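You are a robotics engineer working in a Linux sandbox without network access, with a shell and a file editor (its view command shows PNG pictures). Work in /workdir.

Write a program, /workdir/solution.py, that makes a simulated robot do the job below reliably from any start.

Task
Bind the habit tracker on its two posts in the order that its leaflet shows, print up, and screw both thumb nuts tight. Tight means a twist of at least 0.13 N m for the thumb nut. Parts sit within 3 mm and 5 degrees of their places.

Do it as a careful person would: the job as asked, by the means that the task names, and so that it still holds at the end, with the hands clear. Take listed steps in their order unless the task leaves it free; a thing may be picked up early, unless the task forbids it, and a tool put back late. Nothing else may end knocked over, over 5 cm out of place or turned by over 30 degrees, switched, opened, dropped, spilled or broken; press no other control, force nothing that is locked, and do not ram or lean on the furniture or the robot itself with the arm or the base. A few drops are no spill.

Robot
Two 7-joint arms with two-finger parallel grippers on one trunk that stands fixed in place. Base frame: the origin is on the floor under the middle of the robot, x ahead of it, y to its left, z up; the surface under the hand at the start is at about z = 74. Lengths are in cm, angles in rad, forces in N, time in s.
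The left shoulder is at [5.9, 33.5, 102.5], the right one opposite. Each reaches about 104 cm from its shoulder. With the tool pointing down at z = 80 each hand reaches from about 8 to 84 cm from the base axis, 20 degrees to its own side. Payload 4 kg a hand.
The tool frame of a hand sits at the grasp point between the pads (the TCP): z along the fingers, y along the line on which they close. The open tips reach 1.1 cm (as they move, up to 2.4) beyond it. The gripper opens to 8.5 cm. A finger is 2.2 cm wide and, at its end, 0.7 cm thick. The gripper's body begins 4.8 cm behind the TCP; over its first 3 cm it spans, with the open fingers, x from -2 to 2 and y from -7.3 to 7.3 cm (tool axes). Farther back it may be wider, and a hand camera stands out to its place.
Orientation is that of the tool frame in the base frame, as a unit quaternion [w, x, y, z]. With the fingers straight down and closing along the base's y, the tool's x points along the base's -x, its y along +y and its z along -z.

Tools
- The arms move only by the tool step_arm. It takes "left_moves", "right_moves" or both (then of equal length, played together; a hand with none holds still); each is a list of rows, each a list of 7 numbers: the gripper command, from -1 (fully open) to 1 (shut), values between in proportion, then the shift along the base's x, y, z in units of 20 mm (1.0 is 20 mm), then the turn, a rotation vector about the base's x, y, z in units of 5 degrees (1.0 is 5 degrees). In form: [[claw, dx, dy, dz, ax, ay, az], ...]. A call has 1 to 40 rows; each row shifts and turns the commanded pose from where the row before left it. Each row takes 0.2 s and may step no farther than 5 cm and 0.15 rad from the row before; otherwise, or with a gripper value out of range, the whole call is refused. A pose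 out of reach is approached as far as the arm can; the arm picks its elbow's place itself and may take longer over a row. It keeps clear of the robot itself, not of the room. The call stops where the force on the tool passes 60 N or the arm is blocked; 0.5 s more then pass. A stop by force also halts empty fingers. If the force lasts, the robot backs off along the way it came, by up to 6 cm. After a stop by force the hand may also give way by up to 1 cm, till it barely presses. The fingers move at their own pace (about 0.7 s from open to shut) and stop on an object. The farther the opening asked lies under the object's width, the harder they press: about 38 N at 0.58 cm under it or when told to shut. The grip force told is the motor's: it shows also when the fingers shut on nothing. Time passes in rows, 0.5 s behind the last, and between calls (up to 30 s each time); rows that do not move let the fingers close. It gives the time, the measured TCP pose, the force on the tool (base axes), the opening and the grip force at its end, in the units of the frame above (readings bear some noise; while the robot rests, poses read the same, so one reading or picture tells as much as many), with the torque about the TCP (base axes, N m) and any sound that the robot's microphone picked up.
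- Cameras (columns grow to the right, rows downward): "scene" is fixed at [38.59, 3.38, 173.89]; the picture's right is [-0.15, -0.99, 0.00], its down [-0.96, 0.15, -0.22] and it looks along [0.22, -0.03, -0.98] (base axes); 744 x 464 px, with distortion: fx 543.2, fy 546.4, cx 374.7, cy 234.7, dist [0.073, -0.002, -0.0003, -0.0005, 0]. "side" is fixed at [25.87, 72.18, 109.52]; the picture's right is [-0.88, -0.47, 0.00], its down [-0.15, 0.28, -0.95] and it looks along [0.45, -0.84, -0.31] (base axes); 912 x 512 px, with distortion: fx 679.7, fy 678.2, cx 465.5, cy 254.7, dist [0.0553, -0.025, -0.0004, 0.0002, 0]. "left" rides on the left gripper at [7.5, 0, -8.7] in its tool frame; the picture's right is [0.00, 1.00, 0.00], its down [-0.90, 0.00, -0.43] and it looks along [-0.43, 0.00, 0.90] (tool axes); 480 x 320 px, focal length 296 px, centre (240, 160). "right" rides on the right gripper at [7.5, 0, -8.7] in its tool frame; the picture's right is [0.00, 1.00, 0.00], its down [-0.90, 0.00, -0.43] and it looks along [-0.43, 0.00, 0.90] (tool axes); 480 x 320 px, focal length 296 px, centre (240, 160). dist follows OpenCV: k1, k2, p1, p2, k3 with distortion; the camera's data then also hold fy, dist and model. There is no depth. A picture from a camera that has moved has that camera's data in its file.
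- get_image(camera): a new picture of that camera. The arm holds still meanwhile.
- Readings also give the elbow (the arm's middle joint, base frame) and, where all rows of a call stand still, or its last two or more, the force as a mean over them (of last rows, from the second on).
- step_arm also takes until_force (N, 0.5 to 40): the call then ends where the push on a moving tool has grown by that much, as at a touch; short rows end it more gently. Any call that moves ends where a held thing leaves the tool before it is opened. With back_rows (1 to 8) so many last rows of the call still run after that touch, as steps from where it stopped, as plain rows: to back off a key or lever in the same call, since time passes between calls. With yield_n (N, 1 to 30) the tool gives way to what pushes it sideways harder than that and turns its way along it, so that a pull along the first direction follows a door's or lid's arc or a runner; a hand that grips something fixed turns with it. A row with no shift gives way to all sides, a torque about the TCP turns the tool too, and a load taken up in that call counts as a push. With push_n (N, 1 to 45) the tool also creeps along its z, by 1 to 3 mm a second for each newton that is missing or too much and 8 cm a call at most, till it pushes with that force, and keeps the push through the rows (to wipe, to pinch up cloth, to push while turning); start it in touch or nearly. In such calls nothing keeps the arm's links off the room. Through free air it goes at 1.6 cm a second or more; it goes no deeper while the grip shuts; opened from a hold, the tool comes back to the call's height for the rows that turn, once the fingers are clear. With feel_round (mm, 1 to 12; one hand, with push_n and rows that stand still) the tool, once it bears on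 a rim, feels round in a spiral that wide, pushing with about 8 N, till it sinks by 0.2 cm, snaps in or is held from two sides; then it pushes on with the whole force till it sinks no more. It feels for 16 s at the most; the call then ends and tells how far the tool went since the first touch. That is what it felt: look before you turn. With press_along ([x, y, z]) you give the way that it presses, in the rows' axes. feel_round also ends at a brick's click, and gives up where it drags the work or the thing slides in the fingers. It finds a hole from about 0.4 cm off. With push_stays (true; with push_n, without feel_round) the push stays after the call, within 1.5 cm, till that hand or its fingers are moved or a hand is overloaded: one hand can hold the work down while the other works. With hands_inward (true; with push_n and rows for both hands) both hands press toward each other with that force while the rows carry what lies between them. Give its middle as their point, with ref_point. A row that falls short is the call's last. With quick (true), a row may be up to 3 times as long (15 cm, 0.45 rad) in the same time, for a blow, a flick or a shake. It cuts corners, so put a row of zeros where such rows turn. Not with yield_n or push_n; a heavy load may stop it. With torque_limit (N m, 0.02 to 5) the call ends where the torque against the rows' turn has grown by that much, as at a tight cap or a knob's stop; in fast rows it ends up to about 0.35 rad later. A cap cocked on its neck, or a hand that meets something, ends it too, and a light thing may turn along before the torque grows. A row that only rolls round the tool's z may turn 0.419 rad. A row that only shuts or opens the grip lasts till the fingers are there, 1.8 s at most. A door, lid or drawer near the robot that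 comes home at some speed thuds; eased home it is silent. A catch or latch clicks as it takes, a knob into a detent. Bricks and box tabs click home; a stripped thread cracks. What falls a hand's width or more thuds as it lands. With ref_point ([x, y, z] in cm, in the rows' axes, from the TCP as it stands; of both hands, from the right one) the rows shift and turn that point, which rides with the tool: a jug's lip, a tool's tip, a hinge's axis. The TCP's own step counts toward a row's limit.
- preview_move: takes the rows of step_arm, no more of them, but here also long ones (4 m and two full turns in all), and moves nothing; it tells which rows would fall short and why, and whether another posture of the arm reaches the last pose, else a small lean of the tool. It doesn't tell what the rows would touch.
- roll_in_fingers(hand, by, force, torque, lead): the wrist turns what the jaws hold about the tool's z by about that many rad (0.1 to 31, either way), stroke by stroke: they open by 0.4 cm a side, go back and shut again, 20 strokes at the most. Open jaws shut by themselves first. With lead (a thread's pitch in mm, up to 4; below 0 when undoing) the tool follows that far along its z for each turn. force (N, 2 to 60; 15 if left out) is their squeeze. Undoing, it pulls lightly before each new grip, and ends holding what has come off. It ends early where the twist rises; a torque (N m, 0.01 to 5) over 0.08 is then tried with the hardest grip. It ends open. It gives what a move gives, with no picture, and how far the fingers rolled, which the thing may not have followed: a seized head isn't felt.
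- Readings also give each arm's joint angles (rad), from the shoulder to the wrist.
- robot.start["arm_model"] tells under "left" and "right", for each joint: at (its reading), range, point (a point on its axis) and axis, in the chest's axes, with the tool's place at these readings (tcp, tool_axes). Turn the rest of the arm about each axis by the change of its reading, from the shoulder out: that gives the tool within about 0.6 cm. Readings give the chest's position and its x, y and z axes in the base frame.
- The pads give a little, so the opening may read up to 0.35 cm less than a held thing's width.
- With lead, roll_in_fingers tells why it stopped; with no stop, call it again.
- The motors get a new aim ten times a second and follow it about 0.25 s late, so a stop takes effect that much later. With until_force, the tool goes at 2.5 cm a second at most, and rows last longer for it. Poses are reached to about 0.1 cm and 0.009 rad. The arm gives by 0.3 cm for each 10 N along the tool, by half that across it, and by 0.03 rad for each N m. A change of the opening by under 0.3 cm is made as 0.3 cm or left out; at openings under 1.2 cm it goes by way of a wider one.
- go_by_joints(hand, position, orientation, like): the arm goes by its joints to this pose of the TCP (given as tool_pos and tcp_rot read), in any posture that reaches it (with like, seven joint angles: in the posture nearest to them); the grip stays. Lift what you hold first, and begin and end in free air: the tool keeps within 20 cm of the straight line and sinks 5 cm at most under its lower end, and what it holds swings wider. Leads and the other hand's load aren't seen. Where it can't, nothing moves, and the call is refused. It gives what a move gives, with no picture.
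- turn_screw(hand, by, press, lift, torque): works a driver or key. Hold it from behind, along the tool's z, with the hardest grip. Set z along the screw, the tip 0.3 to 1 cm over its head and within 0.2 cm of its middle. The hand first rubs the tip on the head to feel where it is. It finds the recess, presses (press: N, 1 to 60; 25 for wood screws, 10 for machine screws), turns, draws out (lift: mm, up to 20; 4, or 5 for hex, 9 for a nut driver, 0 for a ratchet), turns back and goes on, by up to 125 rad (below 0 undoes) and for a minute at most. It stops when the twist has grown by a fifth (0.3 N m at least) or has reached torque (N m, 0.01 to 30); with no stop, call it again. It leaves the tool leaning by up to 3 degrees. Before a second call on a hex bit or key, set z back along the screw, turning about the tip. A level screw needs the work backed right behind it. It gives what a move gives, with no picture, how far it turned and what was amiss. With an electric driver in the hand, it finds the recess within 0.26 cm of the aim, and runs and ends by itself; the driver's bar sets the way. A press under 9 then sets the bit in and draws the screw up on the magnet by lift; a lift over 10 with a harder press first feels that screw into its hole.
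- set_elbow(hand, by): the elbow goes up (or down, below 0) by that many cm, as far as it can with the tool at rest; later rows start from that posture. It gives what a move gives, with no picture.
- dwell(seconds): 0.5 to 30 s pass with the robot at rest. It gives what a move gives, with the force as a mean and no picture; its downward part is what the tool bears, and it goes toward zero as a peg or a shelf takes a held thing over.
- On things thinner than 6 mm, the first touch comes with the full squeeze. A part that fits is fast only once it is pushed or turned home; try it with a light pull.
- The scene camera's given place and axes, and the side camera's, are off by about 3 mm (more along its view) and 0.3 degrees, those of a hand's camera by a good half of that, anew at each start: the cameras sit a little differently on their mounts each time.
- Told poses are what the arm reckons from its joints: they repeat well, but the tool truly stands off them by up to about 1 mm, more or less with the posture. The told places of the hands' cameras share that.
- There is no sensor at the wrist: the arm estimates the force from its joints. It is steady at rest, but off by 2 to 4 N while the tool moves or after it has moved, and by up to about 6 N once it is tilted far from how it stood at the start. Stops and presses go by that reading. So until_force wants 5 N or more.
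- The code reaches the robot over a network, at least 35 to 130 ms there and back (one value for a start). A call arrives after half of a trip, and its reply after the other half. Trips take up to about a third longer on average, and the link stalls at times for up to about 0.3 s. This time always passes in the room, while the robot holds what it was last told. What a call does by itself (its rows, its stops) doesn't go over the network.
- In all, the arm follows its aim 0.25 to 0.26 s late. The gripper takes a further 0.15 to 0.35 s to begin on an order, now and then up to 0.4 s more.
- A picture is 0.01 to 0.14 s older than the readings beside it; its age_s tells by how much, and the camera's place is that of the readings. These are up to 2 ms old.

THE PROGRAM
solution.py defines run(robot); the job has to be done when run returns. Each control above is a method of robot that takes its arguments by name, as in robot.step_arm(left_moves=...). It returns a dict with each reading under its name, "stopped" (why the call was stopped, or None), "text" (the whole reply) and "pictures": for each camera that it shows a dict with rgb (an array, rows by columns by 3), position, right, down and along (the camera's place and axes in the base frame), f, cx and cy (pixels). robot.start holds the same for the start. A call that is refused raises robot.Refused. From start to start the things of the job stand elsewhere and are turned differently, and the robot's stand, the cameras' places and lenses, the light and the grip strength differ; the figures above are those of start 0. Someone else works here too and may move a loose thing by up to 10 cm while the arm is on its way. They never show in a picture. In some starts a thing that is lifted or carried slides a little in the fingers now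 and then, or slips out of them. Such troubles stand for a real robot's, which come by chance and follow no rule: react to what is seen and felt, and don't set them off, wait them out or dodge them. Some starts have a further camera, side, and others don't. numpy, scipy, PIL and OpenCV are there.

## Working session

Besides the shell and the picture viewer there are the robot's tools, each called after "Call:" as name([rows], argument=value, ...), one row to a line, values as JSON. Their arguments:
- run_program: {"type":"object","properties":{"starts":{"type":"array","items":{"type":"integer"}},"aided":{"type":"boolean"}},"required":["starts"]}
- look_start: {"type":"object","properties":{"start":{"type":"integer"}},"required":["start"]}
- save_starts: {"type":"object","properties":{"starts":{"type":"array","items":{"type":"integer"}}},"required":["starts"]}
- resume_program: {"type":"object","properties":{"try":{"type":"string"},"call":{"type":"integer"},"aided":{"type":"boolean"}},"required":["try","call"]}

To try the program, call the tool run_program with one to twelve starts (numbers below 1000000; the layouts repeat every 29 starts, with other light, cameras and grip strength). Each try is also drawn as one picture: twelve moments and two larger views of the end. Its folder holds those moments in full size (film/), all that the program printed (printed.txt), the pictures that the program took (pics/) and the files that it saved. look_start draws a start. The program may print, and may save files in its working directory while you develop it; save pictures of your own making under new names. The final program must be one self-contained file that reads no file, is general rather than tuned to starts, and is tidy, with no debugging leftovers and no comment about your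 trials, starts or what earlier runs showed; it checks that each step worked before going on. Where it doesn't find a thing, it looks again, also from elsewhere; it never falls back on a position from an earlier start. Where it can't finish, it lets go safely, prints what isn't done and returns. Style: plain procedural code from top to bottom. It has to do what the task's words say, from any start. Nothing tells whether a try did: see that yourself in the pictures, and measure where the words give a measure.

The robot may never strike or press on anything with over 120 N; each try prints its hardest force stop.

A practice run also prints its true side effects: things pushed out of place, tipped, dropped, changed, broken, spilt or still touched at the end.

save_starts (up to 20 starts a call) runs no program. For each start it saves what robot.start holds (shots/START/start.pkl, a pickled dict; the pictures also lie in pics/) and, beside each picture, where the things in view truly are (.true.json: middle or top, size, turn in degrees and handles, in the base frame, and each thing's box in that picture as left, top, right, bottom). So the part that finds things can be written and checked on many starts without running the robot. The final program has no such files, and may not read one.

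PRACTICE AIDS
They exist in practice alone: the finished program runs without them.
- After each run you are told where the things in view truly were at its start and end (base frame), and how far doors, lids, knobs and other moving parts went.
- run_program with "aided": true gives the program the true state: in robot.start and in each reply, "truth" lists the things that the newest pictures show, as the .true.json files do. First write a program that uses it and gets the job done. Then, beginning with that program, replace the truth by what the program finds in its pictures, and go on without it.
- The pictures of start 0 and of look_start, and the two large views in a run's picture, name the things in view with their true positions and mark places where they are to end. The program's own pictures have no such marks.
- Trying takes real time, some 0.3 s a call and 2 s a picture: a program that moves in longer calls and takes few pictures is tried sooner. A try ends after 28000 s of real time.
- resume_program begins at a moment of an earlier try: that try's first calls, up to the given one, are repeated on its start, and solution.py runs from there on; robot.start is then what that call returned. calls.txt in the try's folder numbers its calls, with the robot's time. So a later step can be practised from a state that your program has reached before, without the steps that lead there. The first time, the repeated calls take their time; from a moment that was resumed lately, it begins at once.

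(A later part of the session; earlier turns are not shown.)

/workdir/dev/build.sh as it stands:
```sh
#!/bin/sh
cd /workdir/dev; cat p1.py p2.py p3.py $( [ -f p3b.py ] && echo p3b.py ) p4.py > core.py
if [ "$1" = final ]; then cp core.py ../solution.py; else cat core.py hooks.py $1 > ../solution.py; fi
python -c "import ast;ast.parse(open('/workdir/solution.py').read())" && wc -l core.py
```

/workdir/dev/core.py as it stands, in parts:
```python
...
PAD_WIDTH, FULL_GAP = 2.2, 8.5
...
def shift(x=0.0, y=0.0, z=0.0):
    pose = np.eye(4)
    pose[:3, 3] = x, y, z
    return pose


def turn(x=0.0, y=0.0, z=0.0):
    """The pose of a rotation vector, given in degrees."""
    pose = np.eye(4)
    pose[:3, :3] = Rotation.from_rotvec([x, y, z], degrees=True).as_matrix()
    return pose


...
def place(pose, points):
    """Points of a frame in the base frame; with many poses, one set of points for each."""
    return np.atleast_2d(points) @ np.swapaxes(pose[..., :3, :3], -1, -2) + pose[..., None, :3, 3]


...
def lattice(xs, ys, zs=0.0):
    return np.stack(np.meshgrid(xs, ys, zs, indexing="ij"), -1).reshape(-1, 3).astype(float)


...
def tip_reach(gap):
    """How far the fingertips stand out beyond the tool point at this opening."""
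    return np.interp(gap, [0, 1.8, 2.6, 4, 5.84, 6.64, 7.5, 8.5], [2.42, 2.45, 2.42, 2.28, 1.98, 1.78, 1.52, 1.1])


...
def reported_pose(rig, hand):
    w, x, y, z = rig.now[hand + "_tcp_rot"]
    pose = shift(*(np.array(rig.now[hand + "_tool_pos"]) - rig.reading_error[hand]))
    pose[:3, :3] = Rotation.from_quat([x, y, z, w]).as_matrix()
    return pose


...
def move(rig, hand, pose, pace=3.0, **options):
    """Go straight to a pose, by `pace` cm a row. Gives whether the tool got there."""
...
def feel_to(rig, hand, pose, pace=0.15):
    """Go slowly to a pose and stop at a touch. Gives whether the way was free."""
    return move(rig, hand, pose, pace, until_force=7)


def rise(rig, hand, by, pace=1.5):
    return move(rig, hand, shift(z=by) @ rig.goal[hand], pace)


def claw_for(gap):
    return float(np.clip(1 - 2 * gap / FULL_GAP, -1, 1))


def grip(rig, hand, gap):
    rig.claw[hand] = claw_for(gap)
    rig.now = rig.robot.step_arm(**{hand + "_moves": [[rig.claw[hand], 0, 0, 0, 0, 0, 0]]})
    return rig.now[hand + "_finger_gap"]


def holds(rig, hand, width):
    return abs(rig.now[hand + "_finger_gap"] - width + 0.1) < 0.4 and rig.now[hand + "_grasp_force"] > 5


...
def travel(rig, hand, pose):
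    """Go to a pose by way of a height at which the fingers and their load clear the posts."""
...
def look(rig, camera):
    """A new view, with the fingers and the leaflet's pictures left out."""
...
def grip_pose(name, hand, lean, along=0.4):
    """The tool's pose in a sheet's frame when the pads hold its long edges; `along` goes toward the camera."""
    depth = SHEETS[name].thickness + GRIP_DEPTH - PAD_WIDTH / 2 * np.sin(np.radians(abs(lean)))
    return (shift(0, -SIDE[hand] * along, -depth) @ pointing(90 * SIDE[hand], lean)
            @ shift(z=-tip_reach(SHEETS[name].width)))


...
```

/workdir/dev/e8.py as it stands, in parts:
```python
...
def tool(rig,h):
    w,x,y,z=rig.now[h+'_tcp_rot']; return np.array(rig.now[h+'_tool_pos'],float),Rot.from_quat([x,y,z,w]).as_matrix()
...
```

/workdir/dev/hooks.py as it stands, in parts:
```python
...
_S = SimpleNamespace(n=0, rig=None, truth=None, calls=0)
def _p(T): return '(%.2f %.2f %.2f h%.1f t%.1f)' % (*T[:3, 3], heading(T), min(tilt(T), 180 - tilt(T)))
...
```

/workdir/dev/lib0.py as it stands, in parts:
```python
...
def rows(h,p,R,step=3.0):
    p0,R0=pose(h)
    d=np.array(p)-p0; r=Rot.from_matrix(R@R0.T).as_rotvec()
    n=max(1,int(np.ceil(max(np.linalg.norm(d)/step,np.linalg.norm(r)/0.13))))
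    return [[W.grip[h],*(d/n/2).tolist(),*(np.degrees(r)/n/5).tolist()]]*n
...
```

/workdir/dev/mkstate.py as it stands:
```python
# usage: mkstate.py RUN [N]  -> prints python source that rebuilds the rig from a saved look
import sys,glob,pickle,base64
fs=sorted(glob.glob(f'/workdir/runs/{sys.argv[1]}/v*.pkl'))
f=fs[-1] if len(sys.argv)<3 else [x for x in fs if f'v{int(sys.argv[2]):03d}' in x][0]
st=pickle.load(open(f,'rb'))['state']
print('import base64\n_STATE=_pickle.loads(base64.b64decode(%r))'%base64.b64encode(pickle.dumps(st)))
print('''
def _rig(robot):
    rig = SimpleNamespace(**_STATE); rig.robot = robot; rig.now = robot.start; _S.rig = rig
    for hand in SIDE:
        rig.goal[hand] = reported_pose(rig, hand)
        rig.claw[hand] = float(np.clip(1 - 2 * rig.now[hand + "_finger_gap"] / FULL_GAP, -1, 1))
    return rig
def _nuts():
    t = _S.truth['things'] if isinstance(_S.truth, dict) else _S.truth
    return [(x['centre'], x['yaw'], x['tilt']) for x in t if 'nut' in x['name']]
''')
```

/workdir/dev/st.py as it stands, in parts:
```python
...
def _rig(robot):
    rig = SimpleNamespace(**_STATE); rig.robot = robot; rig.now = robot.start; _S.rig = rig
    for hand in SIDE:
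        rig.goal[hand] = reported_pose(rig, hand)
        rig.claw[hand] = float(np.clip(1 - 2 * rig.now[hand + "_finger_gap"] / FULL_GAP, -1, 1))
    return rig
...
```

```bash
cd /workdir/dev; sh(){ awk -v a=$2 -v b=$3 '{n=substr($2,2)+0} n>=a&&n<=b' ../runs/023_start$1/log.txt | grep 'pick_sheet\|!! move\|grip.* [05]\.[08]0 \|truth' | grep -v '>> pick' | sed 's/ elbow.*//; s/row.*TOUCH/TOUCH/; s/ back .*//' | cut -c7-150 | uniq -f1; echo; }; sh 2001 77 125; sh 2003 423 455; sh 2003 102 135;  sh 2002 97 140
```

```text
 c77       truth blue tab card [([66.6, -6.3, 75.8], -91.0, 0)]
 c84    grip right 5.00 -> 4.92
 c84    pick_sheet -> False
 c89       truth blue tab card [([66.9, -6.6, 75.8], -98.0, 0)]
 c96    grip right 5.00 -> 4.96
 c96    pick_sheet -> False
 c101       truth blue tab card [([66.8, -6.8, 75.8], -109.0, 0)]
 c108    grip right 5.00 -> 4.84
 c108    pick_sheet -> False
 c113       truth blue tab card [([66.8, -6.7, 75.8], -109.0, 0)]
 c120    grip right 5.00 -> 5.88
 c120    pick_sheet -> True

 c423       truth spine bar [([66.0, -2.4, 78.7], -90.0, 0)]
 c428 !! move right to (66.05 -3.78 80.21 h89.8 t0.0) at (66.14 -3.76 80.79 h89.5 t0.4) TOUCH [1.1, 2.7, 0.2] gap 2.48
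 c430    grip right 0.80 -> 0.76
 c430    pick_sheet -> False
 c435       truth spine bar [([65.2, -2.4, 78.7], -93.0, 0)]
 c440 !! move right to (65.33 -3.09 80.10 h86.8 t0.0) at (65.35 -3.01 80.78 h86.8 t0.2) TOUCH [-2.2, 0.5, 1.5] gap 2.52
 c442    grip right 0.80 -> 0.79
 c442    pick_sheet -> False
 c447       truth spine bar [([65.5, -2.5, 78.7], -90.0, 0)]
 c452 !! move right to (65.60 -2.76 80.22 h90.3 t15.0) at (65.69 -2.83 80.99 h90.1 t14.8) TOUCH [-2.0, 0.7, 1.5] gap 2.52
 c454    grip right 0.80 -> 1.60
 c454    pick_sheet -> True

 c102       truth blue tab card [([65.7, -7.9, 75.8], -91.0, 0)]
 c108 !! move right to (65.77 -8.13 78.44 h89.3 t0.0) at (65.82 -8.12 80.87 h89.4 t0.5) TOUCH [-1.5, 1.0, 1.8] gap 6.72
 c108    pick_sheet -> False
 c113       truth blue tab card [([65.7, -7.9, 75.8], -91.0, 0)]
 c120    grip right 5.00 -> 4.72
 c120    pick_sheet -> False
 c125       truth blue tab card [([66.3, -7.9, 75.8], -93.0, 0)]
 c132    grip right 5.00 -> 5.44
 c132    pick_sheet -> True
 c133 !! move right to (66.37 -8.91 82.82 h87.0 t0.0) at (66.33 -8.99 79.73 h87.0 t0.4) row 3 (right hand): the held thing left the tool [-0.4, 

 c97       truth blue tab card [([64.7, -10.5, 75.8], -90.0, 17)]
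 c103 !! move right to (64.19 -11.48 76.97 h89.7 t16.2) at (64.15 -11.55 77.45 h89.4 t15.9) TOUCH [-0.2, 0.2, 1.2] gap 6.68
 c105    grip right 5.00 -> 5.00
 c105    pick_sheet -> False
 c110       truth blue tab card [([64.8, -10.6, 75.8], -90.0, 16)]
 c116 !! move right to (64.28 -10.69 76.92 h89.9 t16.2) at (64.20 -10.67 77.47 h89.5 t16.3) TOUCH [-0.3, -0.3, 1.5] gap 6.72
 c118    grip right 5.00 -> 5.04
 c118    pick_sheet -> False
 c123       truth blue tab card [([64.8, -10.6, 75.7], -90.0, 16)]
 c129 !! move right to (64.33 -11.49 76.94 h89.9 t16.0) at (64.28 -11.51 77.44 h89.8 t15.9) TOUCH [-1.6, 0.3, 1.1] gap 6.76
 c131    grip right 5.00 -> 5.04
 c131    pick_sheet -> False
 c136       truth blue tab card [([64.9, -10.5, 75.7], -89.0, 16)]
```

```bash
cd /workdir/dev; python vs.py 023_start2001 3 1 54 023_start2002/85 023_start2006/38 023_start2002/23 023_start2002/54 023_start2003/15
```

```text
(no output)
```

View /workdir/dev/m.png

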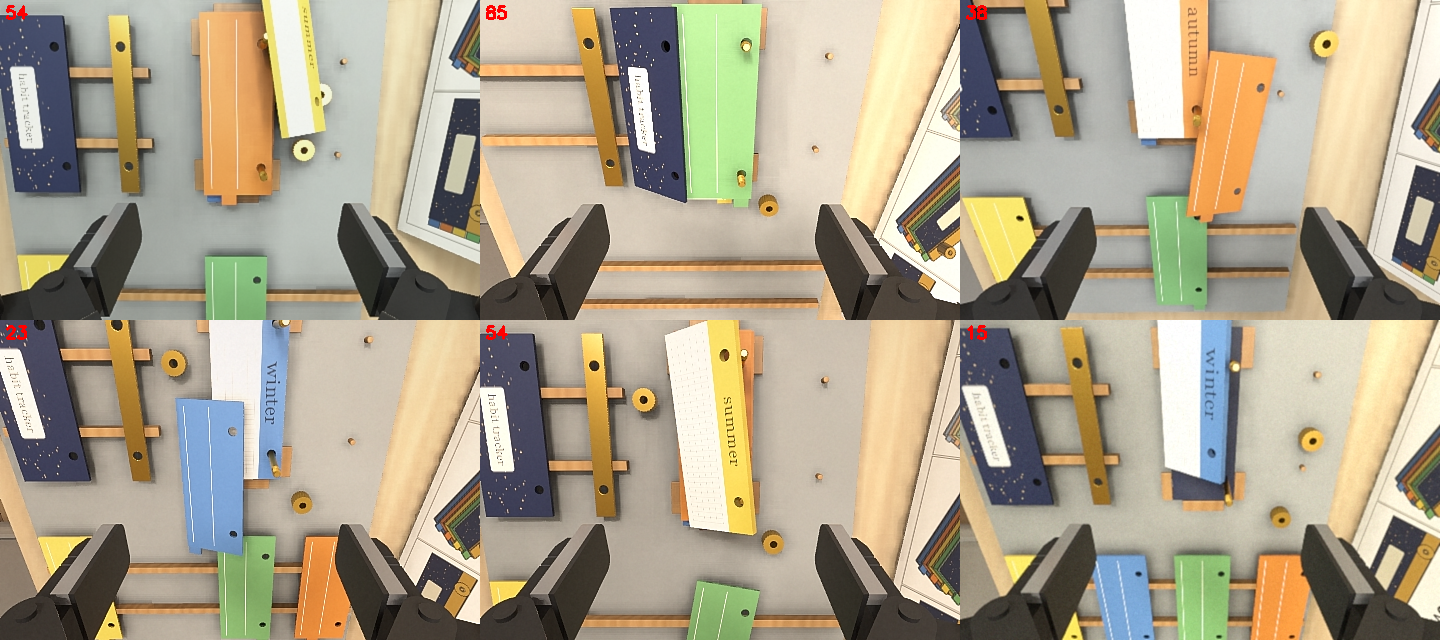

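```bash
cd /workdir/dev; python mkstate.py 023_start2001 19 > st.py; cat > tl.py <<'EOF'
def _true(rig, h, name):
    look(rig, h); x = [x for x in _S.truth if name in x['name']][0]
    return shift(*x['centre']) @ turn(z=x['yaw'] + 90) @ shift(z=x['size'][2] / 2), x['tilt']
def _step(rig, h, rows, **k):
    rig.now = rig.robot.step_arm(**{h + '_moves': rows}, **k); rig.claw[h] = rows[-1][0]; rig.goal[h] = reported_pose(rig, h)
EOF
cat st.py tl.py > x7.py; cat >> x7.py <<'EOF'
def _test(robot):
    rig=_rig(robot); h='right'; rig.claw={'left':-1.0,'right':-1.0}; rig.load=None; name='blue tab card'
    home=shift(66.4,-5.0,75.9)
    V=[(lean,back,mode) for lean in (0,15,30) for back,mode in ((0.25,'plain'),(0.12,'plain'),(0.0,'plain'),(0.12,'light'),(0.12,'push'))]*2
    for lean,back,mode in V:
        travel(rig,h,shift(z=9)@home@grip_pose(name,h,0)); grip(rig,h,FULL_GAP)
        pose,t=_true(rig,h,name)
        if t>3 or abs(pose[2,3]-75.9)>0.15: print('moved',_p(pose),t); break
        hold=grip_pose(name,h,lean,0.0); tool=pose@hold
        travel(rig,h,shift(z=4)@tool); grip(rig,h,6.4); feel_to(rig,h,tool@shift(z=-1.5),0.5)
        free=feel_to(rig,h,tool@shift(z=0.8),0.1); z0=rig.goal[h][2,3]; f=rig.now[h+'_force']
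        low=place(rig.goal[h],lattice([-1.1,1.1],0,tip_reach(6.4)))[:,2].min()-75.7
        move(rig,h,rig.goal[h]@shift(z=-back))
        if mode=='push': _step(rig,h,[[claw_for(5.0),0,0,0,0,0,0]]*3,push_n=4)
        else: grip(rig,h,5.0 if mode=='plain' else 5.6)
        g1=rig.now[h+'_finger_gap']; f1=rig.now[h+'_force'][2]
        rise(rig,h,1.5); move(rig,h,shift(z=1.5)@home@hold); ok=holds(rig,h,5.8)
        print(lean,back,mode,'free',free,'low %.2f'%low,'gap',g1,rig.now[h+'_finger_gap'],'fz',f1,'OK' if ok else 'MISS')
        if ok: move(rig,h,shift(z=0.9)@home@hold,0.3)
        grip(rig,h,7.0); rise(rig,h,5)
EOF
./build.sh x7.py
```

```text
1488 core.py
```

Call:
resume_program(try="023_start2001", call=77, aided=true)

```text
start 2001: the program ran to its end; ended at 319 s after 158 calls; force stops 0; side effects: none; picture: runs/026_start2001/film.png
truly, at the start (base frame, cm): blue page block middle [67.8, 18.6, 75.9], turned -90.0 degrees; blue tab card middle [59.0, -23.8, 75.7], turned -90.0 degrees; orange page block middle [50.2, 18.6, 75.9], turned -90.0 degrees; orange tab card middle [76.6, -23.8, 75.7], turned -90.0 degrees; yellow page block middle [76.6, 18.6, 75.9], turned -90.0 degrees; yellow tab card middle [50.2, -23.8, 75.7], turned -90.0 degrees; green page block middle [59.0, 18.6, 75.9], turned -90.0 degrees; green tab card middle [67.8, -23.8, 75.7], turned -90.0 degrees; starry front cover middle [50.9, -2.4, 75.7], turned -90.0 degrees; spine bar middle [58.4, -2.4, 75.7], turned -90.0 degrees; thumb nut middle [74.9, -1.2, 75.4], turned 89.0 degrees; thumb nut middle [73.7, -5.9, 75.4], turned -80.0 degrees; binding project board middle [63.4, -2.4, 74.8], turned -90.0 degrees; tracker back cover middle [67.9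, -2.4, 77.3], turned -90.0 degrees
truly, at the end (base frame, cm): blue page block middle [67.7, -2.2, 75.4], turned -90.0 degrees; blue tab card middle [63.4, -5.6, 75.5], turned -89.0 degrees; orange page block middle [50.2, 18.6, 75.9], turned -90.0 degrees; orange tab card middle [76.6, -23.8, 75.7], turned -90.0 degrees; yellow page block middle [76.6, 18.6, 75.9], turned -90.0 degrees; yellow tab card middle [50.2, -23.8, 75.7], turned -90.0 degrees; green page block middle [59.0, 18.6, 75.9], turned -90.0 degrees; green tab card middle [67.8, -23.8, 75.7], turned -90.0 degrees; starry front cover middle [50.9, -2.4, 75.7], turned -90.0 degrees; spine bar middle [58.4, -2.4, 75.7], turned -90.0 degrees; thumb nut middle [74.9, -1.2, 75.4], turned 89.0 degrees; thumb nut middle [73.7, -5.9, 75.4], turned -80.0 degrees; tracker back cover middle [67.8, -2.3, 77.3], turned -90.0 degrees; binding project board middle [63.4, -2.4, 74.8], turned -90.0 degrees; binding leaflet middle [94.7, 6.4, 87.3], turned -95.0 degrees
0 0.25 plain free False low -0.21 gap 5.2 5.04 fz -0.2 MISS
0 0.12 plain free False low -0.20 gap 5.16 5.04 fz 0.3 MISS
0 0.0 plain free False low 3.35 gap 5.08 5.04 fz 2.4 MISS
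0 0.12 light free False low 3.42 gap 5.64 5.64 fz -2.0 MISS
0 0.12 push free False low 3.42 gap 5.04 5.04 fz -1.2 MISS
15 0.25 plain free False low 3.27 gap 5.04 5.04 fz -0.7 MISS
15 0.12 plain free False low 3.31 gap 5.04 5.04 fz -2.4 MISS
15 0.0 plain free False low 3.30 gap 5.04 5.04 fz -1.2 MISS
15 0.12 light free False low 3.25 gap 5.64 5.64 fz -2.0 MISS
15 0.12 push free False low 3.19 gap 5.08 5.04 fz 3.0 MISS
30 0.25 plain free False low 0.15 gap 5.16 5.12 fz -2.0 MISS
moved (63.40 -5.60 75.60 h1.0 t0.0) 12
```

```bash
cd /workdir/dev; python mkstate.py 023_start2001 11 > st.py; grep -n 'look 1[012]\|stack_sheet' ../runs/023_start2001/log.txt | head -5 | cut -c1-120; python vs.py 023_start2001 1 1.2 1
```

```text
47:  53.3 c39    look 10 left (57.72 1.90 114.04 h179.8 t42.0) 
50:  59.4 c42    look 11 scene  
62:  59.4 c42 >> stack_sheet blue page block
65:  63.8 c44    look 12 left (68.29 19.57 91.00 h-89.7 t0.4) 
93:  90.2 c60    stack_sheet -> None
```

View /workdir/dev/m.png

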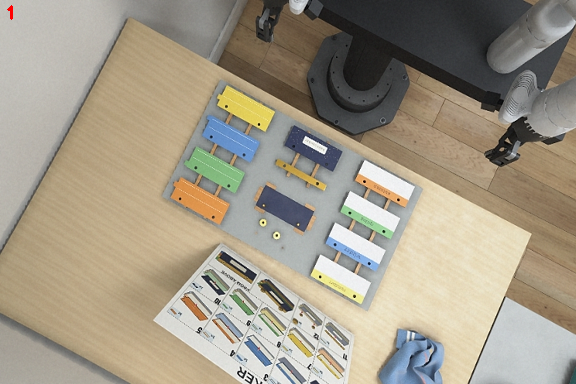

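```bash
cd /workdir/dev; ls; wc -l p*.py
```

```text
build.sh
core.py
core_v1.py
core_v2.py
core_v3.py
data.py
dr.py
e1.py
e2.py
e3.py
e4.py
e5.py
e6.py
e7.py
e8.py
ed.py
ev.py
hooks.py
inj.py
leaf.pkl
lf.py
lib0.py
m.png
m2.png
mkstate.py
mont.py
ortho.py
ov.py
ov0.png
ov1.png
ov2.png
ov3.png
ov4.png
p1.py
p2.py
p3.py
p3b.py
p4.py
samples.pkl
show.py
sm.py
st.py
st012.py
stats.py
t1.py
t10.py
t11.py
t12.py
t13.py
t14.py
t2.py
t3.py
t4.py
t5.py
t6.py
t7.py
t8.py
t9.py
tl.py
vm.py
vs.py
x1.py
x1b.py
x2.py
x2b.py
x3.py
x4.py
x5.py
x6.py
x7.py
  619 p1.py
  233 p2.py
  275 p3.py
  325 p3b.py
   36 p4.py
 1488 total
```

```bash
cd /workdir/dev; cat p2.py
```

```text
# ---------------------------------------------------------------- moving the arms

def pointing(towards, lean=0.0):
    """The tool's fingers down, turned about the vertical, then leaning about the line on which they close."""
    return turn(z=towards) @ turn(y=180 + lean)


def reported_pose(rig, hand):
    w, x, y, z = rig.now[hand + "_tcp_rot"]
    pose = shift(*(np.array(rig.now[hand + "_tool_pos"]) - rig.reading_error[hand]))
    pose[:3, :3] = Rotation.from_quat([x, y, z, w]).as_matrix()
    return pose


def roll_and_lean(pose, near):
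    """A tool pose's turn about the vertical, within half a turn of `near`, and its lean as a rotation vector."""
    upright = pose @ turn(y=180)
    _, _, z, w = Rotation.from_matrix(upright[:3, :3]).as_quat()
    roll = near + (np.degrees(2 * np.arctan2(z, w)) - near + 180) % 360 - 180
    return np.r_[roll, Rotation.from_matrix((turn(z=-roll) @ upright)[:3, :3]).as_rotvec(degrees=True)]


def strain(rig, hand, *poses):
    """How near these poses come to the arm's limits: 0 when they are easy, infinite when out of reach.

    The wrist is kept from swinging outside the shoulder's line, where walls and furniture may stand.
    """
    total = 0.0
    for pose in poses:
        wrist = place(pose, [0, 0, -WRIST_LENGTH])[0] - rig.shoulder[hand]
        span, outward = np.linalg.norm(wrist), SIDE[hand] * wrist[1]
        roll = SIDE[hand] * roll_and_lean(pose, 163 * SIDE[hand])[0]
        if not (30 < span < FULL_REACH and -1 < roll < 305 and outward < 10):
            return np.inf
        total += max(span - EASY_REACH, 0) ** 2 + max(outward + 4, 0) ** 2 / 8
    return total


def route(hand, start, end, pace):
    """Poses along the straight way from start to end, `pace` cm apart, which turn the wrist within its range."""
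    first, last = (roll_and_lean(pose, 163 * SIDE[hand]) for pose in (start, end))
    change, way = last - first, (end - start)[:3, 3]
    count = int(np.ceil(max(np.linalg.norm(way) / pace, (abs(change[0]) + np.linalg.norm(change[1:])) / 8, 1)))
    return [shift(*start[:3, 3] + share * way) @ turn(z=first[0] + share * change[0])
            @ turn(*first[1:] + share * change[1:]) @ turn(y=180) for share in np.linspace(0, 1, count + 1)]


def move(rig, hand, pose, pace=3.0, **options):
    """Go straight to a pose, by `pace` cm a row. Gives whether the tool got there."""
    poses = route(hand, rig.goal[hand], pose, pace)
    rows = [[rig.claw[hand], *((after - before)[:3, 3] / 2).tolist(),
             *(Rotation.from_matrix(after[:3, :3] @ before[:3, :3].T).as_rotvec(degrees=True) / 5).tolist()]
            for before, after in zip(poses, poses[1:])]
    for index in range(0, len(rows), 40):
        rig.now = rig.robot.step_arm(**{hand + "_moves": rows[index:index + 40]}, **options)
        if rig.now["stopped"]:
            break
    reached = reported_pose(rig, hand)
    arrived = not rig.now["stopped"] and np.linalg.norm((reached - pose)[:3, 3]) < 0.6
    rig.goal[hand] = pose if arrived else reached
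    return arrived


def feel_to(rig, hand, pose, pace=0.15):
    """Go slowly to a pose and stop at a touch. Gives whether the way was free."""
    return move(rig, hand, pose, pace, until_force=7)


def rise(rig, hand, by, pace=1.5):
    return move(rig, hand, shift(z=by) @ rig.goal[hand], pace)


def claw_for(gap):
    return float(np.clip(1 - 2 * gap / FULL_GAP, -1, 1))


def grip(rig, hand, gap):
    rig.claw[hand] = claw_for(gap)
    rig.now = rig.robot.step_arm(**{hand + "_moves": [[rig.claw[hand], 0, 0, 0, 0, 0, 0]]})
    return rig.now[hand + "_finger_gap"]


def holds(rig, hand, width):
    return abs(rig.now[hand + "_finger_gap"] - width + 0.1) < 0.4 and rig.now[hand + "_grasp_force"] > 5


def tuck_elbow(rig, hand):
    """Swing an elbow that stands outward in, away from whatever is beside the robot, with the tool at rest."""
    for _ in range(4):
        joints = np.array(rig.now[hand + "_joint angles"])
        if joints[2] > 0:
            return
        like = joints + 0.3 * np.array([np.cos(joints[1]), 0, 1, 0, -np.sin(joints[1]), 0, 0])
        try:
            rig.now = rig.robot.go_by_joints(hand=hand, position=list(rig.now[hand + "_tool_pos"]),
                                             orientation=list(rig.now[hand + "_tcp_rot"]), like=like.tolist())
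        except rig.robot.Refused:
            return
        rig.goal[hand] = reported_pose(rig, hand)


def stations(rig, hand, start, end):
    """The poses by which to get from start to end: straight where that is free, else nearer to the trunk."""
    gap = rig.now[hand + "_finger_gap"]
    for back in (0, 8, 16, 24):
        stops = [start, shift(-back) @ start, shift(-back) @ end, end] if back else [start, end]
        way = [pose for leg in zip(stops, stops[1:]) for pose in route(hand, *leg, 3.0)[1:-1]]
        if np.isfinite(strain(rig, hand, *way)) and all(room(rig, pose, gap) > 0 for pose in way):
            return stops[1:]
    return [end]


def travel(rig, hand, pose):
    """Go to a pose by way of a height at which the fingers and their load clear the posts."""
    ceiling = rig.board + POST_HEIGHT + 4.0
    if rig.goal[hand][2, 3] < ceiling - 0.3 and not rise(rig, hand, ceiling - rig.goal[hand][2, 3]):
        return False
    if rig.load is None:
        tuck_elbow(rig, hand)
    over = shift(z=max(ceiling - pose[2, 3], 0)) @ pose
    if not all(move(rig, hand, station) for station in stations(rig, hand, rig.goal[hand], over)):
        return False
    return pose[2, 3] >= ceiling or move(rig, hand, pose, 0.5, until_force=10)


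def park(rig, hand):
    """Draw a hand back, out of the other's way and of the scene camera's sight."""
    rest = shift(34, 27 * SIDE[hand] + 6, TABLE_GUESS + 21) @ pointing(90 * SIDE[hand])
    if np.linalg.norm((rig.goal[hand] - rest)[:3, 3]) > 2 and not (travel(rig, hand, rest) or travel(rig, hand, rest)):
        raise RuntimeError(f"the {hand} arm can't draw back")


def take_turn(rig, hand):
    for other in SIDE:
        if other != hand:
            park(rig, other)


def room(rig, pose, gap):
    """The least distance of the hand from the stack, the leaflet and the board."""
    tip = tip_reach(gap)
    pads = lattice([-1.1, 1.1], [-gap / 2 - 0.7, gap / 2 + 0.7], [tip, tip - 1])
    body = np.r_[lattice([-1.0, 1.0], [-gap / 2 - 1.7, -gap / 2, gap / 2, gap / 2 + 1.7], [tip - 1.8, tip - 2.8]),
                 lattice([-1.8, 0, 1.8], np.linspace(-1, 1, 7) * (gap / 2 + 3.0), tip - 3.8),
                 lattice([-2, 0, 2], np.linspace(-7.3, 7.3, 9), [-4.8, -7.8]),
                 lattice([-4.5, 0, 4.5], [-4.5, 0, 4.5], [-9, -13, -18, -24, -31]),
                 lattice([5.5, 7.5, 9.5], [-2.3, 0, 2.3], [-7, -11])]
    points = place(pose, np.r_[body, pads])
    least = points[:len(body), 2].min() - rig.board - 0.3
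    boxes = []
    if BACK in rig.seen:
        stack = rig.seen[BACK]
        boxes.append((stack, [-3.0, -8.4, -2], [3.0, 7.5, rig.stacked]))
        boxes += [(shift(*top), [-0.9, -0.9, -POST_HEIGHT], [0.9, 0.9, 0.8]) for top in post_tips(stack)]
    if rig.leaflet is not None:
        boxes.append((rig.leaflet, [-1, -LEAFLET_WIDTH / 2, -20], [LEAFLET_HEIGHT, LEAFLET_WIDTH / 2, 0.3]))
    for frame, low, high in boxes:
        local = place(np.linalg.inv(frame), points)
        beyond = np.maximum(np.array(low) - local, local - high)
        least = min(least, (np.linalg.norm(np.maximum(beyond, 0), axis=1) + np.minimum(beyond.max(1), 0)).min())
    return least


def clutter(view, around, pose, gap):
    """How much of the ground under the fingers differs from the bare ground at the points around (0 to 1)."""
    around = project(view, around)[None]
    grounds = sample(view.maps["vivid"], around)[visible(view, around)]
    ground = np.percentile(grounds, 30) if len(grounds) else 0.0
    aside = gap / 2 + np.array([0, 0.3, 0.6, 0.9])
    feet = place(pose, lattice(np.linspace(-1.3, 1.3, 9), np.r_[-aside, aside], tip_reach(gap)))
    pixels = project(view, feet)[None]
    unlike = ramp(abs(sample(view.maps["vivid"], pixels) - ground), 0.1, 0.2)
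    return np.where(visible(view, pixels), unlike, 0.1).mean()


# ---------------------------------------------------------------- looking

def look(rig, camera):
    """A new view, with the fingers and the leaflet's pictures left out."""
    view = make_view(rig.robot.get_image(camera=camera)["pictures"][camera], rig.gain.get(camera))
    if camera in SIDE:
        view.tool = rig.goal[camera] = tool_of(view)
        rig.reading_error[camera] = np.array(rig.now[camera + "_tool_pos"]) - view.tool[:3, 3]
        view.position = view.position - view.tool[:3, :3] @ rig.camera_error.get(camera, np.zeros(3))
        hide_fingers(view, view.tool, rig.now[camera + "_finger_gap"])
    if rig.leaflet is not None:
        shares = np.linspace(0, 1, 12)
        sheet = place(rig.leaflet, lattice(shares * LEAFLET_HEIGHT, (shares - 0.5) * LEAFLET_WIDTH))
        sheet = sheet[(sheet - view.position) @ view.axes[2] > 3]
        if len(sheet):
            hide(view, sheet)
    return view


def hover(rig, target, distance, hands=tuple(SIDE), towards=90.0, aside=0.0, leans=(0, 15, 30, 45)):
    """Bring a hand camera over a target. Gives the hand, or None.

    With `aside`, the hand stands that far toward its -y, and has room for a look from as far toward its +y.
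    """
    offset = np.array(CAMERA_PLACE) + [-0.27 * distance, 0, 0.96 * distance]
    options = []
    for hand in hands:
        for roll in np.arange(0, 360, 22.5):
            for lean in leans:
                middle = shift(*target) @ pointing(SIDE[hand] * (towards + roll), lean) @ shift(*-offset)
                poses = [middle @ shift(y=y) for y in sorted({-aside, aside})]
                cost = strain(rig, hand, *poses) + lean / 5 + min(roll, 360 - roll) / 8 - 0.2 * SIDE[hand] * target[1]
                options.append((cost, hand, poses))
    for cost, hand, poses in sorted(options, key=lambda option: option[0]):
        if np.isfinite(cost) and min(room(rig, pose, FULL_GAP) for pose in poses) > 1.5:
            take_turn(rig, hand)
            if rig.claw[hand] > -1:
                rise(rig, hand, 2.0)
                grip(rig, hand, FULL_GAP)
            return hand if travel(rig, hand, poses[0]) else None
    return None


def overviews(rig):
    """Views of the whole table, one after the other: from the fixed cameras, then from the hands."""
    for hand in SIDE:
        park(rig, hand)
    for camera in ("scene", "side"):
        if camera in rig.robot.start["pictures"]:
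            yield look(rig, camera)
    middle = rig.seen[BACK][:3, 3] if BACK in rig.seen else np.array([60.0, 0.0, rig.board])
    for y in (0, -22, 22, -40, 40):
        for x in (-12, 8):
            hand = hover(rig, middle + [x, y, 0], 34)
            if hand:
                yield look(rig, hand)
```

```bash
cd /workdir/dev; cat p3.py
```

```text
# ---------------------------------------------------------------- getting to know the workplace

def spot_sheets(rig, view):
    """Roughly where the sheets lie, as far as this overview shows them."""
    found = {}
    for name in sorted(SHEETS, key=lambda name: (name == SPINE, name == BACK)):
        pose, score = spot_sheet(view, name, np.array([65.0, 0.0, rig.board + 0.8]), 48)
        if score > 0.55:
            found[name] = pose
            hide(view, place(pose, outline(-SHEETS[name].width / 2, SHEETS[name].width / 2)[:, :3]))
    return found


def find_back(rig):
    for view in overviews(rig):
        guess = spot_sheets(rig, view).get(BACK)
        if guess is not None and inspect_back(rig, guess):
            return
    raise RuntimeError("the back cover with its posts was not found")


def survey(rig):
    """Note where the loose sheets lie before any of them is on the stack."""
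    for name, pose in spot_sheets(rig, next(overviews(rig))).items():
        rig.seen.setdefault(name, facing_like(pose, rig.seen[BACK]))


def calibrate(rig, hand, view):
    """Learn a hand camera's colour cast from the board and its true place from its own fingertips."""
    view.hidden[:] = 0
    error, share = camera_error(view, view.tool, rig.now[hand + "_finger_gap"])
    if share > 0.75:
        rig.gain[hand], rig.camera_error[hand] = view.gain, error


def inspect_back(rig, guess):
    """Measure the back cover with each hand, held as it will be over the posts. Gives whether that worked."""
    guess = facing_like(guess, np.eye(4))
    for hand in SIDE:
        towards = 90 + SIDE[hand] * heading(guess)
        for distance in (22, 25, 28):
            if hand not in rig.camera_error and hover(rig, guess[:3, 3], distance, [hand], towards):
                calibrate(rig, hand, look(rig, hand))
        if hand not in rig.camera_error:
            return False
        poses = []
        for height in (10.0, 6.5, 5.8):
            holds_over = [levelled(facing_like(guess, np.eye(4))) @ shift(z=height) @ grip_pose(FRONT, hand, lean)
                          for lean in (0, 15, 25)]
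            over = min(holds_over, key=lambda pose: strain(rig, hand, pose) + tilt(pose @ turn(y=180)) / 4)
            take_turn(rig, hand)
            if not travel(rig, hand, over):
                return False
            view = look(rig, hand)
            guess, share = measure_sheet(view, BACK, levelled(guess), (0.8, 0.8, 0.8, 0, 0, 3))
            if share < 0.6:
                return False
            poses.append(guess)
        guess = max((guess, guess @ turn(z=180)),
                    key=lambda pose: sum(measure_post(view, tip)[1] for tip in post_tips(pose)))
        rig.back[hand] = (facing_like(poses[-2], guess) + guess) / 2
    rig.seen[BACK] = guess
    rig.board = np.mean([back[2, 3] for back in rig.back.values()]) - SHEETS[BACK].thickness
    return True


def learn_order(rig):
    """Find the leaflet behind the board, from above anything that stands there, and read its steps."""
    stack, table = rig.seen[BACK][:3, 3], rig.board - BOARD_HEIGHT
    for hand, facing, back_off, pitch in (("left", 0, 10, 42), ("left", 0, 16, 46), ("right", 0, 10, 42),
                                          ("left", 30, 10, 42), ("right", -30, 10, 42),
                                          ("left", 60, 10, 42), ("right", -60, 10, 42)):
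        frame = shift(stack[0], stack[1] + 4 * SIDE[hand], table) @ turn(z=facing)
        take_turn(rig, hand)
        if not (travel(rig, hand, frame @ shift(-back_off - 8, 0, 34) @ pointing(0, -15))
                and move(rig, hand, frame @ shift(-back_off, 0, 40) @ pointing(0, -pitch))):
            continue
        view = look(rig, hand)
        leaflet, score = spot_leaflet(view, place(frame, [22, 0, 0])[0], facing)
        order = read_leaflet(view, leaflet) if score > 0.7 else None
        move(rig, hand, frame @ shift(-back_off - 8, 0, 26) @ pointing(45 * SIDE[hand]))
        if order:
            rig.leaflet = leaflet
            return order
    raise RuntimeError("the leaflet could not be read")


# ---------------------------------------------------------------- stacking the sheets

def grip_pose(name, hand, lean, along=0.4):
    """The tool's pose in a sheet's frame when the pads hold its long edges; `along` goes toward the camera."""
    depth = SHEETS[name].thickness + GRIP_DEPTH - PAD_WIDTH / 2 * np.sin(np.radians(abs(lean)))
    return (shift(0, -SIDE[hand] * along, -depth) @ pointing(90 * SIDE[hand], lean)
            @ shift(z=-tip_reach(SHEETS[name].width)))


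def seat(rig, hand, name, height):
    """The pose of a sheet on the posts with its underside this high over the back cover."""
    sheet = SHEETS[name]
    return rig.back[hand] @ shift(SHEETS[BACK].holes - sheet.holes, 0, height + sheet.thickness)


def is_stacked(rig, hand, name, pose):
    wanted = seat(rig, hand, name, rig.stacked)
    off = place(pose, hole_places(name)) - place(wanted, hole_places(name))
    return np.linalg.norm(off[:, :2], axis=1).max() < 0.4 and abs(off[:, 2]).max() < 0.5


def plan_sheet(rig, name, pose, view=None, tried=()):
    """The best hand and grip for taking a sheet from this pose to the posts."""
    gap = SHEETS[name].width + 0.8
    depth = SHEETS[name].thickness + GRIP_DEPTH
    beside = place(pose, lattice([-gap / 2 - 0.5, gap / 2 + 0.5], np.linspace(-7, 7, 30), -depth))
    options = []
    for hand in SIDE:
        for lean in (0, 15, 25, -15):
            for along in (0.4, 1.3, -0.6, 2.4, -1.4, 3.6) if view else (0.4,):
                hold = grip_pose(name, hand, lean, along)
                tool = pose @ hold
                cost = strain(rig, hand, tool, shift(z=6) @ tool, seat(rig, hand, name, POST_HEIGHT + 1.5) @ hold) / 2
                if np.isfinite(cost):
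                    cost += abs(lean) / 4 + abs(along - 0.4) - 0.3 * SIDE[hand] * (pose - rig.seen[BACK])[1, 3]
                    cost += 2 * sum(np.allclose(hold, earlier) for earlier in tried)
                    if view:
                        cost += 15 * clutter(view, beside, tool, gap) + 15 * max(0.5 - room(rig, tool, gap), 0)
                    options.append((cost, hand, hold))
    return min(options, key=lambda option: option[0])[1:] if options else (None, None)


def inspect_sheet(rig, name, guess):
    """Look for a sheet near a guess, from above and then, against glare, aslant.

    Gives the hand that looked, its view and the sheet's pose, or three Nones.
    """
    for distance, quarter, leans in ((25, 0, (0, 15, 30, 45)), (30, 90, (0, 15, 30, 45)), (22, 0, (30, 45))):
        hand, _ = plan_sheet(rig, name, levelled(guess))
        hands = [hand] if hand else list(SIDE)
        hand = hover(rig, guess[:3, 3], distance, hands, 90 + SIDE[hands[0]] * heading(guess) + quarter, leans=leans)
        if hand is None:
            continue
        view = look(rig, hand)
        guess, share = locate_sheet(view, name, guess, [guess[2, 3], *rig.board + np.array([1.0, 3.0, 5.0])])
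        if share > 0.62:
            return hand, view, facing_like(guess, rig.seen[BACK]) if name == SPINE else guess
    return None, None, None


def find_sheet(rig, name):
    """A close view of a sheet: where it was last seen, or else wherever an overview shows it."""
    if name in rig.seen:
        hand, view, pose = inspect_sheet(rig, name, rig.seen[name])
        if pose is not None:
            return hand, view, pose
    for overview in overviews(rig):
        guess, score = spot_sheet(overview, name, np.r_[rig.seen[BACK][:2, 3], rig.board + 1.0], 48)
        if score > 0.45:
            hand, view, pose = inspect_sheet(rig, name, facing_like(guess, rig.seen[BACK]))
            if pose is not None:
                return hand, view, pose
    raise RuntimeError(f"the {name} was not found")


def settled(pose):
    return levelled(pose) if tilt(pose) < 3 else pose


def pick_sheet(rig, name, pose, hand, hold):
    """Take a sheet by its long edges, after a last look from just above it. Gives whether it is held."""
    width = SHEETS[name].width
    take_turn(rig, hand)
    if not travel(rig, hand, shift(z=4) @ settled(pose) @ hold):
        return False
    fresh, share = measure_sheet(look(rig, hand), name, pose, LYING)
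    if share < 0.55 or np.linalg.norm((fresh - pose)[:3, 3]) > 1.5:
        return False
    rig.seen[name] = fresh
    tool = settled(fresh) @ hold
    grip(rig, hand, width + 0.9)
    if not feel_to(rig, hand, tool @ shift(z=-1.5), 0.5):
        return False
    if not feel_to(rig, hand, tool):
        short = between(rig.goal[hand], tool)[2, 3]
        if short > GRIP_DEPTH + SHEETS[name].thickness:
            return False
        move(rig, hand, rig.goal[hand] @ shift(z=-0.25))
    grip(rig, hand, width - 0.8)
    rig.load = (hand, width)
    return holds(rig, hand, width)


def measure_hold(rig, hand, name, hold):
    """The tool's pose in the held sheet's frame as the hand camera shows it, or None if the sheet is gone."""
    if not holds(rig, hand, SHEETS[name].width):
        return None
    view = look(rig, hand)
    pose, share = measure_sheet(view, name, view.tool @ np.linalg.inv(hold), HELD)
    return between(pose, view.tool) if share > 0.55 else hold


def thread_sheet(rig, hand, name, hold):
    """Carry a held sheet over the posts and lower it onto them. Gives whether it is on both."""
    over = seat(rig, hand, name, POST_HEIGHT + 1.6)
    if not rise(rig, hand, max((over @ hold - rig.goal[hand])[2, 3], 2.0)):
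        return False
    for x, y, twist in ((0, 0, 0), (0, 0, 0), (0, 0, 0), (0.13, 0, 0), (-0.13, 0, 0), (0, 0.13, 0), (0, -0.13, 0),
                        (0, 0, 1.3), (0, 0, -1.3)):
        hold = measure_hold(rig, hand, name, hold)
        if hold is None or not move(rig, hand, over @ hold):
            return False
        earlier, hold = hold, measure_hold(rig, hand, name, hold)
        if hold is None:
            return False
        if np.linalg.norm((hold - earlier)[:3, 3]) > 0.5:
            continue
        aim = shift(x, y) @ turn(z=twist) @ hold
        if not feel_to(rig, hand, seat(rig, hand, name, POST_HEIGHT + 0.4) @ aim, 0.5):
            rise(rig, hand, 1.0)
            continue
        if feel_to(rig, hand, seat(rig, hand, name, POST_HEIGHT - 0.7) @ aim, 0.1):
            tips = place(aim, lattice([-1.1, 1.1], 0, tip_reach(SHEETS[name].width)))
            below = max(-tips[:, 2].min() - SHEETS[name].thickness, 0.0)
            feel_to(rig, hand, seat(rig, hand, name, min(rig.stacked + below + 0.25, POST_HEIGHT - 0.7)) @ aim, 0.35)
            return True
        if not holds(rig, hand, SHEETS[name].width):
            return False
        rise(rig, hand, 1.5)
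    return False


def let_go(rig):
    """Open the hand that has a load, after lowering it till it touches, and lift the hand clear."""
    if rig.load is not None:
        hand, width = rig.load
        if holds(rig, hand, width):
            feel_to(rig, hand, shift(z=rig.board - BOARD_HEIGHT - rig.goal[hand][2, 3]) @ rig.goal[hand], 0.3)
            rise(rig, hand, 0.2)
        release(rig)


def release(rig):
    hand, width = rig.load
    grip(rig, hand, width + 1.0)
    rig.load = None
    rise(rig, hand, max(rig.board + POST_HEIGHT + 4.2 - rig.goal[hand][2, 3], 1.5))
    grip(rig, hand, FULL_GAP)


def stack_sheet(rig, name):
    tried = []
    for _ in range(10):
        hand, view, pose = find_sheet(rig, name)
        rig.seen[name] = pose
        if is_stacked(rig, hand, name, pose):
            break
        hand, hold = plan_sheet(rig, name, settled(pose), view, tried)
        if hand is None:
            raise RuntimeError(f"the {name} lies out of reach")
        tried.append(hold)
        picked = pick_sheet(rig, name, pose, hand, hold)
        if picked and thread_sheet(rig, hand, name, hold):
            release(rig)
            rig.seen[name], share = measure_sheet(look(rig, hand), name, seat(rig, hand, name, rig.stacked), HELD)
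            if share > 0.6 and is_stacked(rig, hand, name, rig.seen[name]):
                break
        elif picked:
            if holds(rig, hand, SHEETS[name].width):
                travel(rig, hand, shift(z=5) @ levelled(pose) @ hold)
            under = levelled(rig.goal[hand] @ np.linalg.inv(hold))
            rig.seen[name] = shift(z=rig.board + 1.0 - under[2, 3]) @ under
        let_go(rig)
    else:
        raise RuntimeError(f"the {name} would not go onto the posts")
    rig.stacked += SHEETS[name].thickness
```

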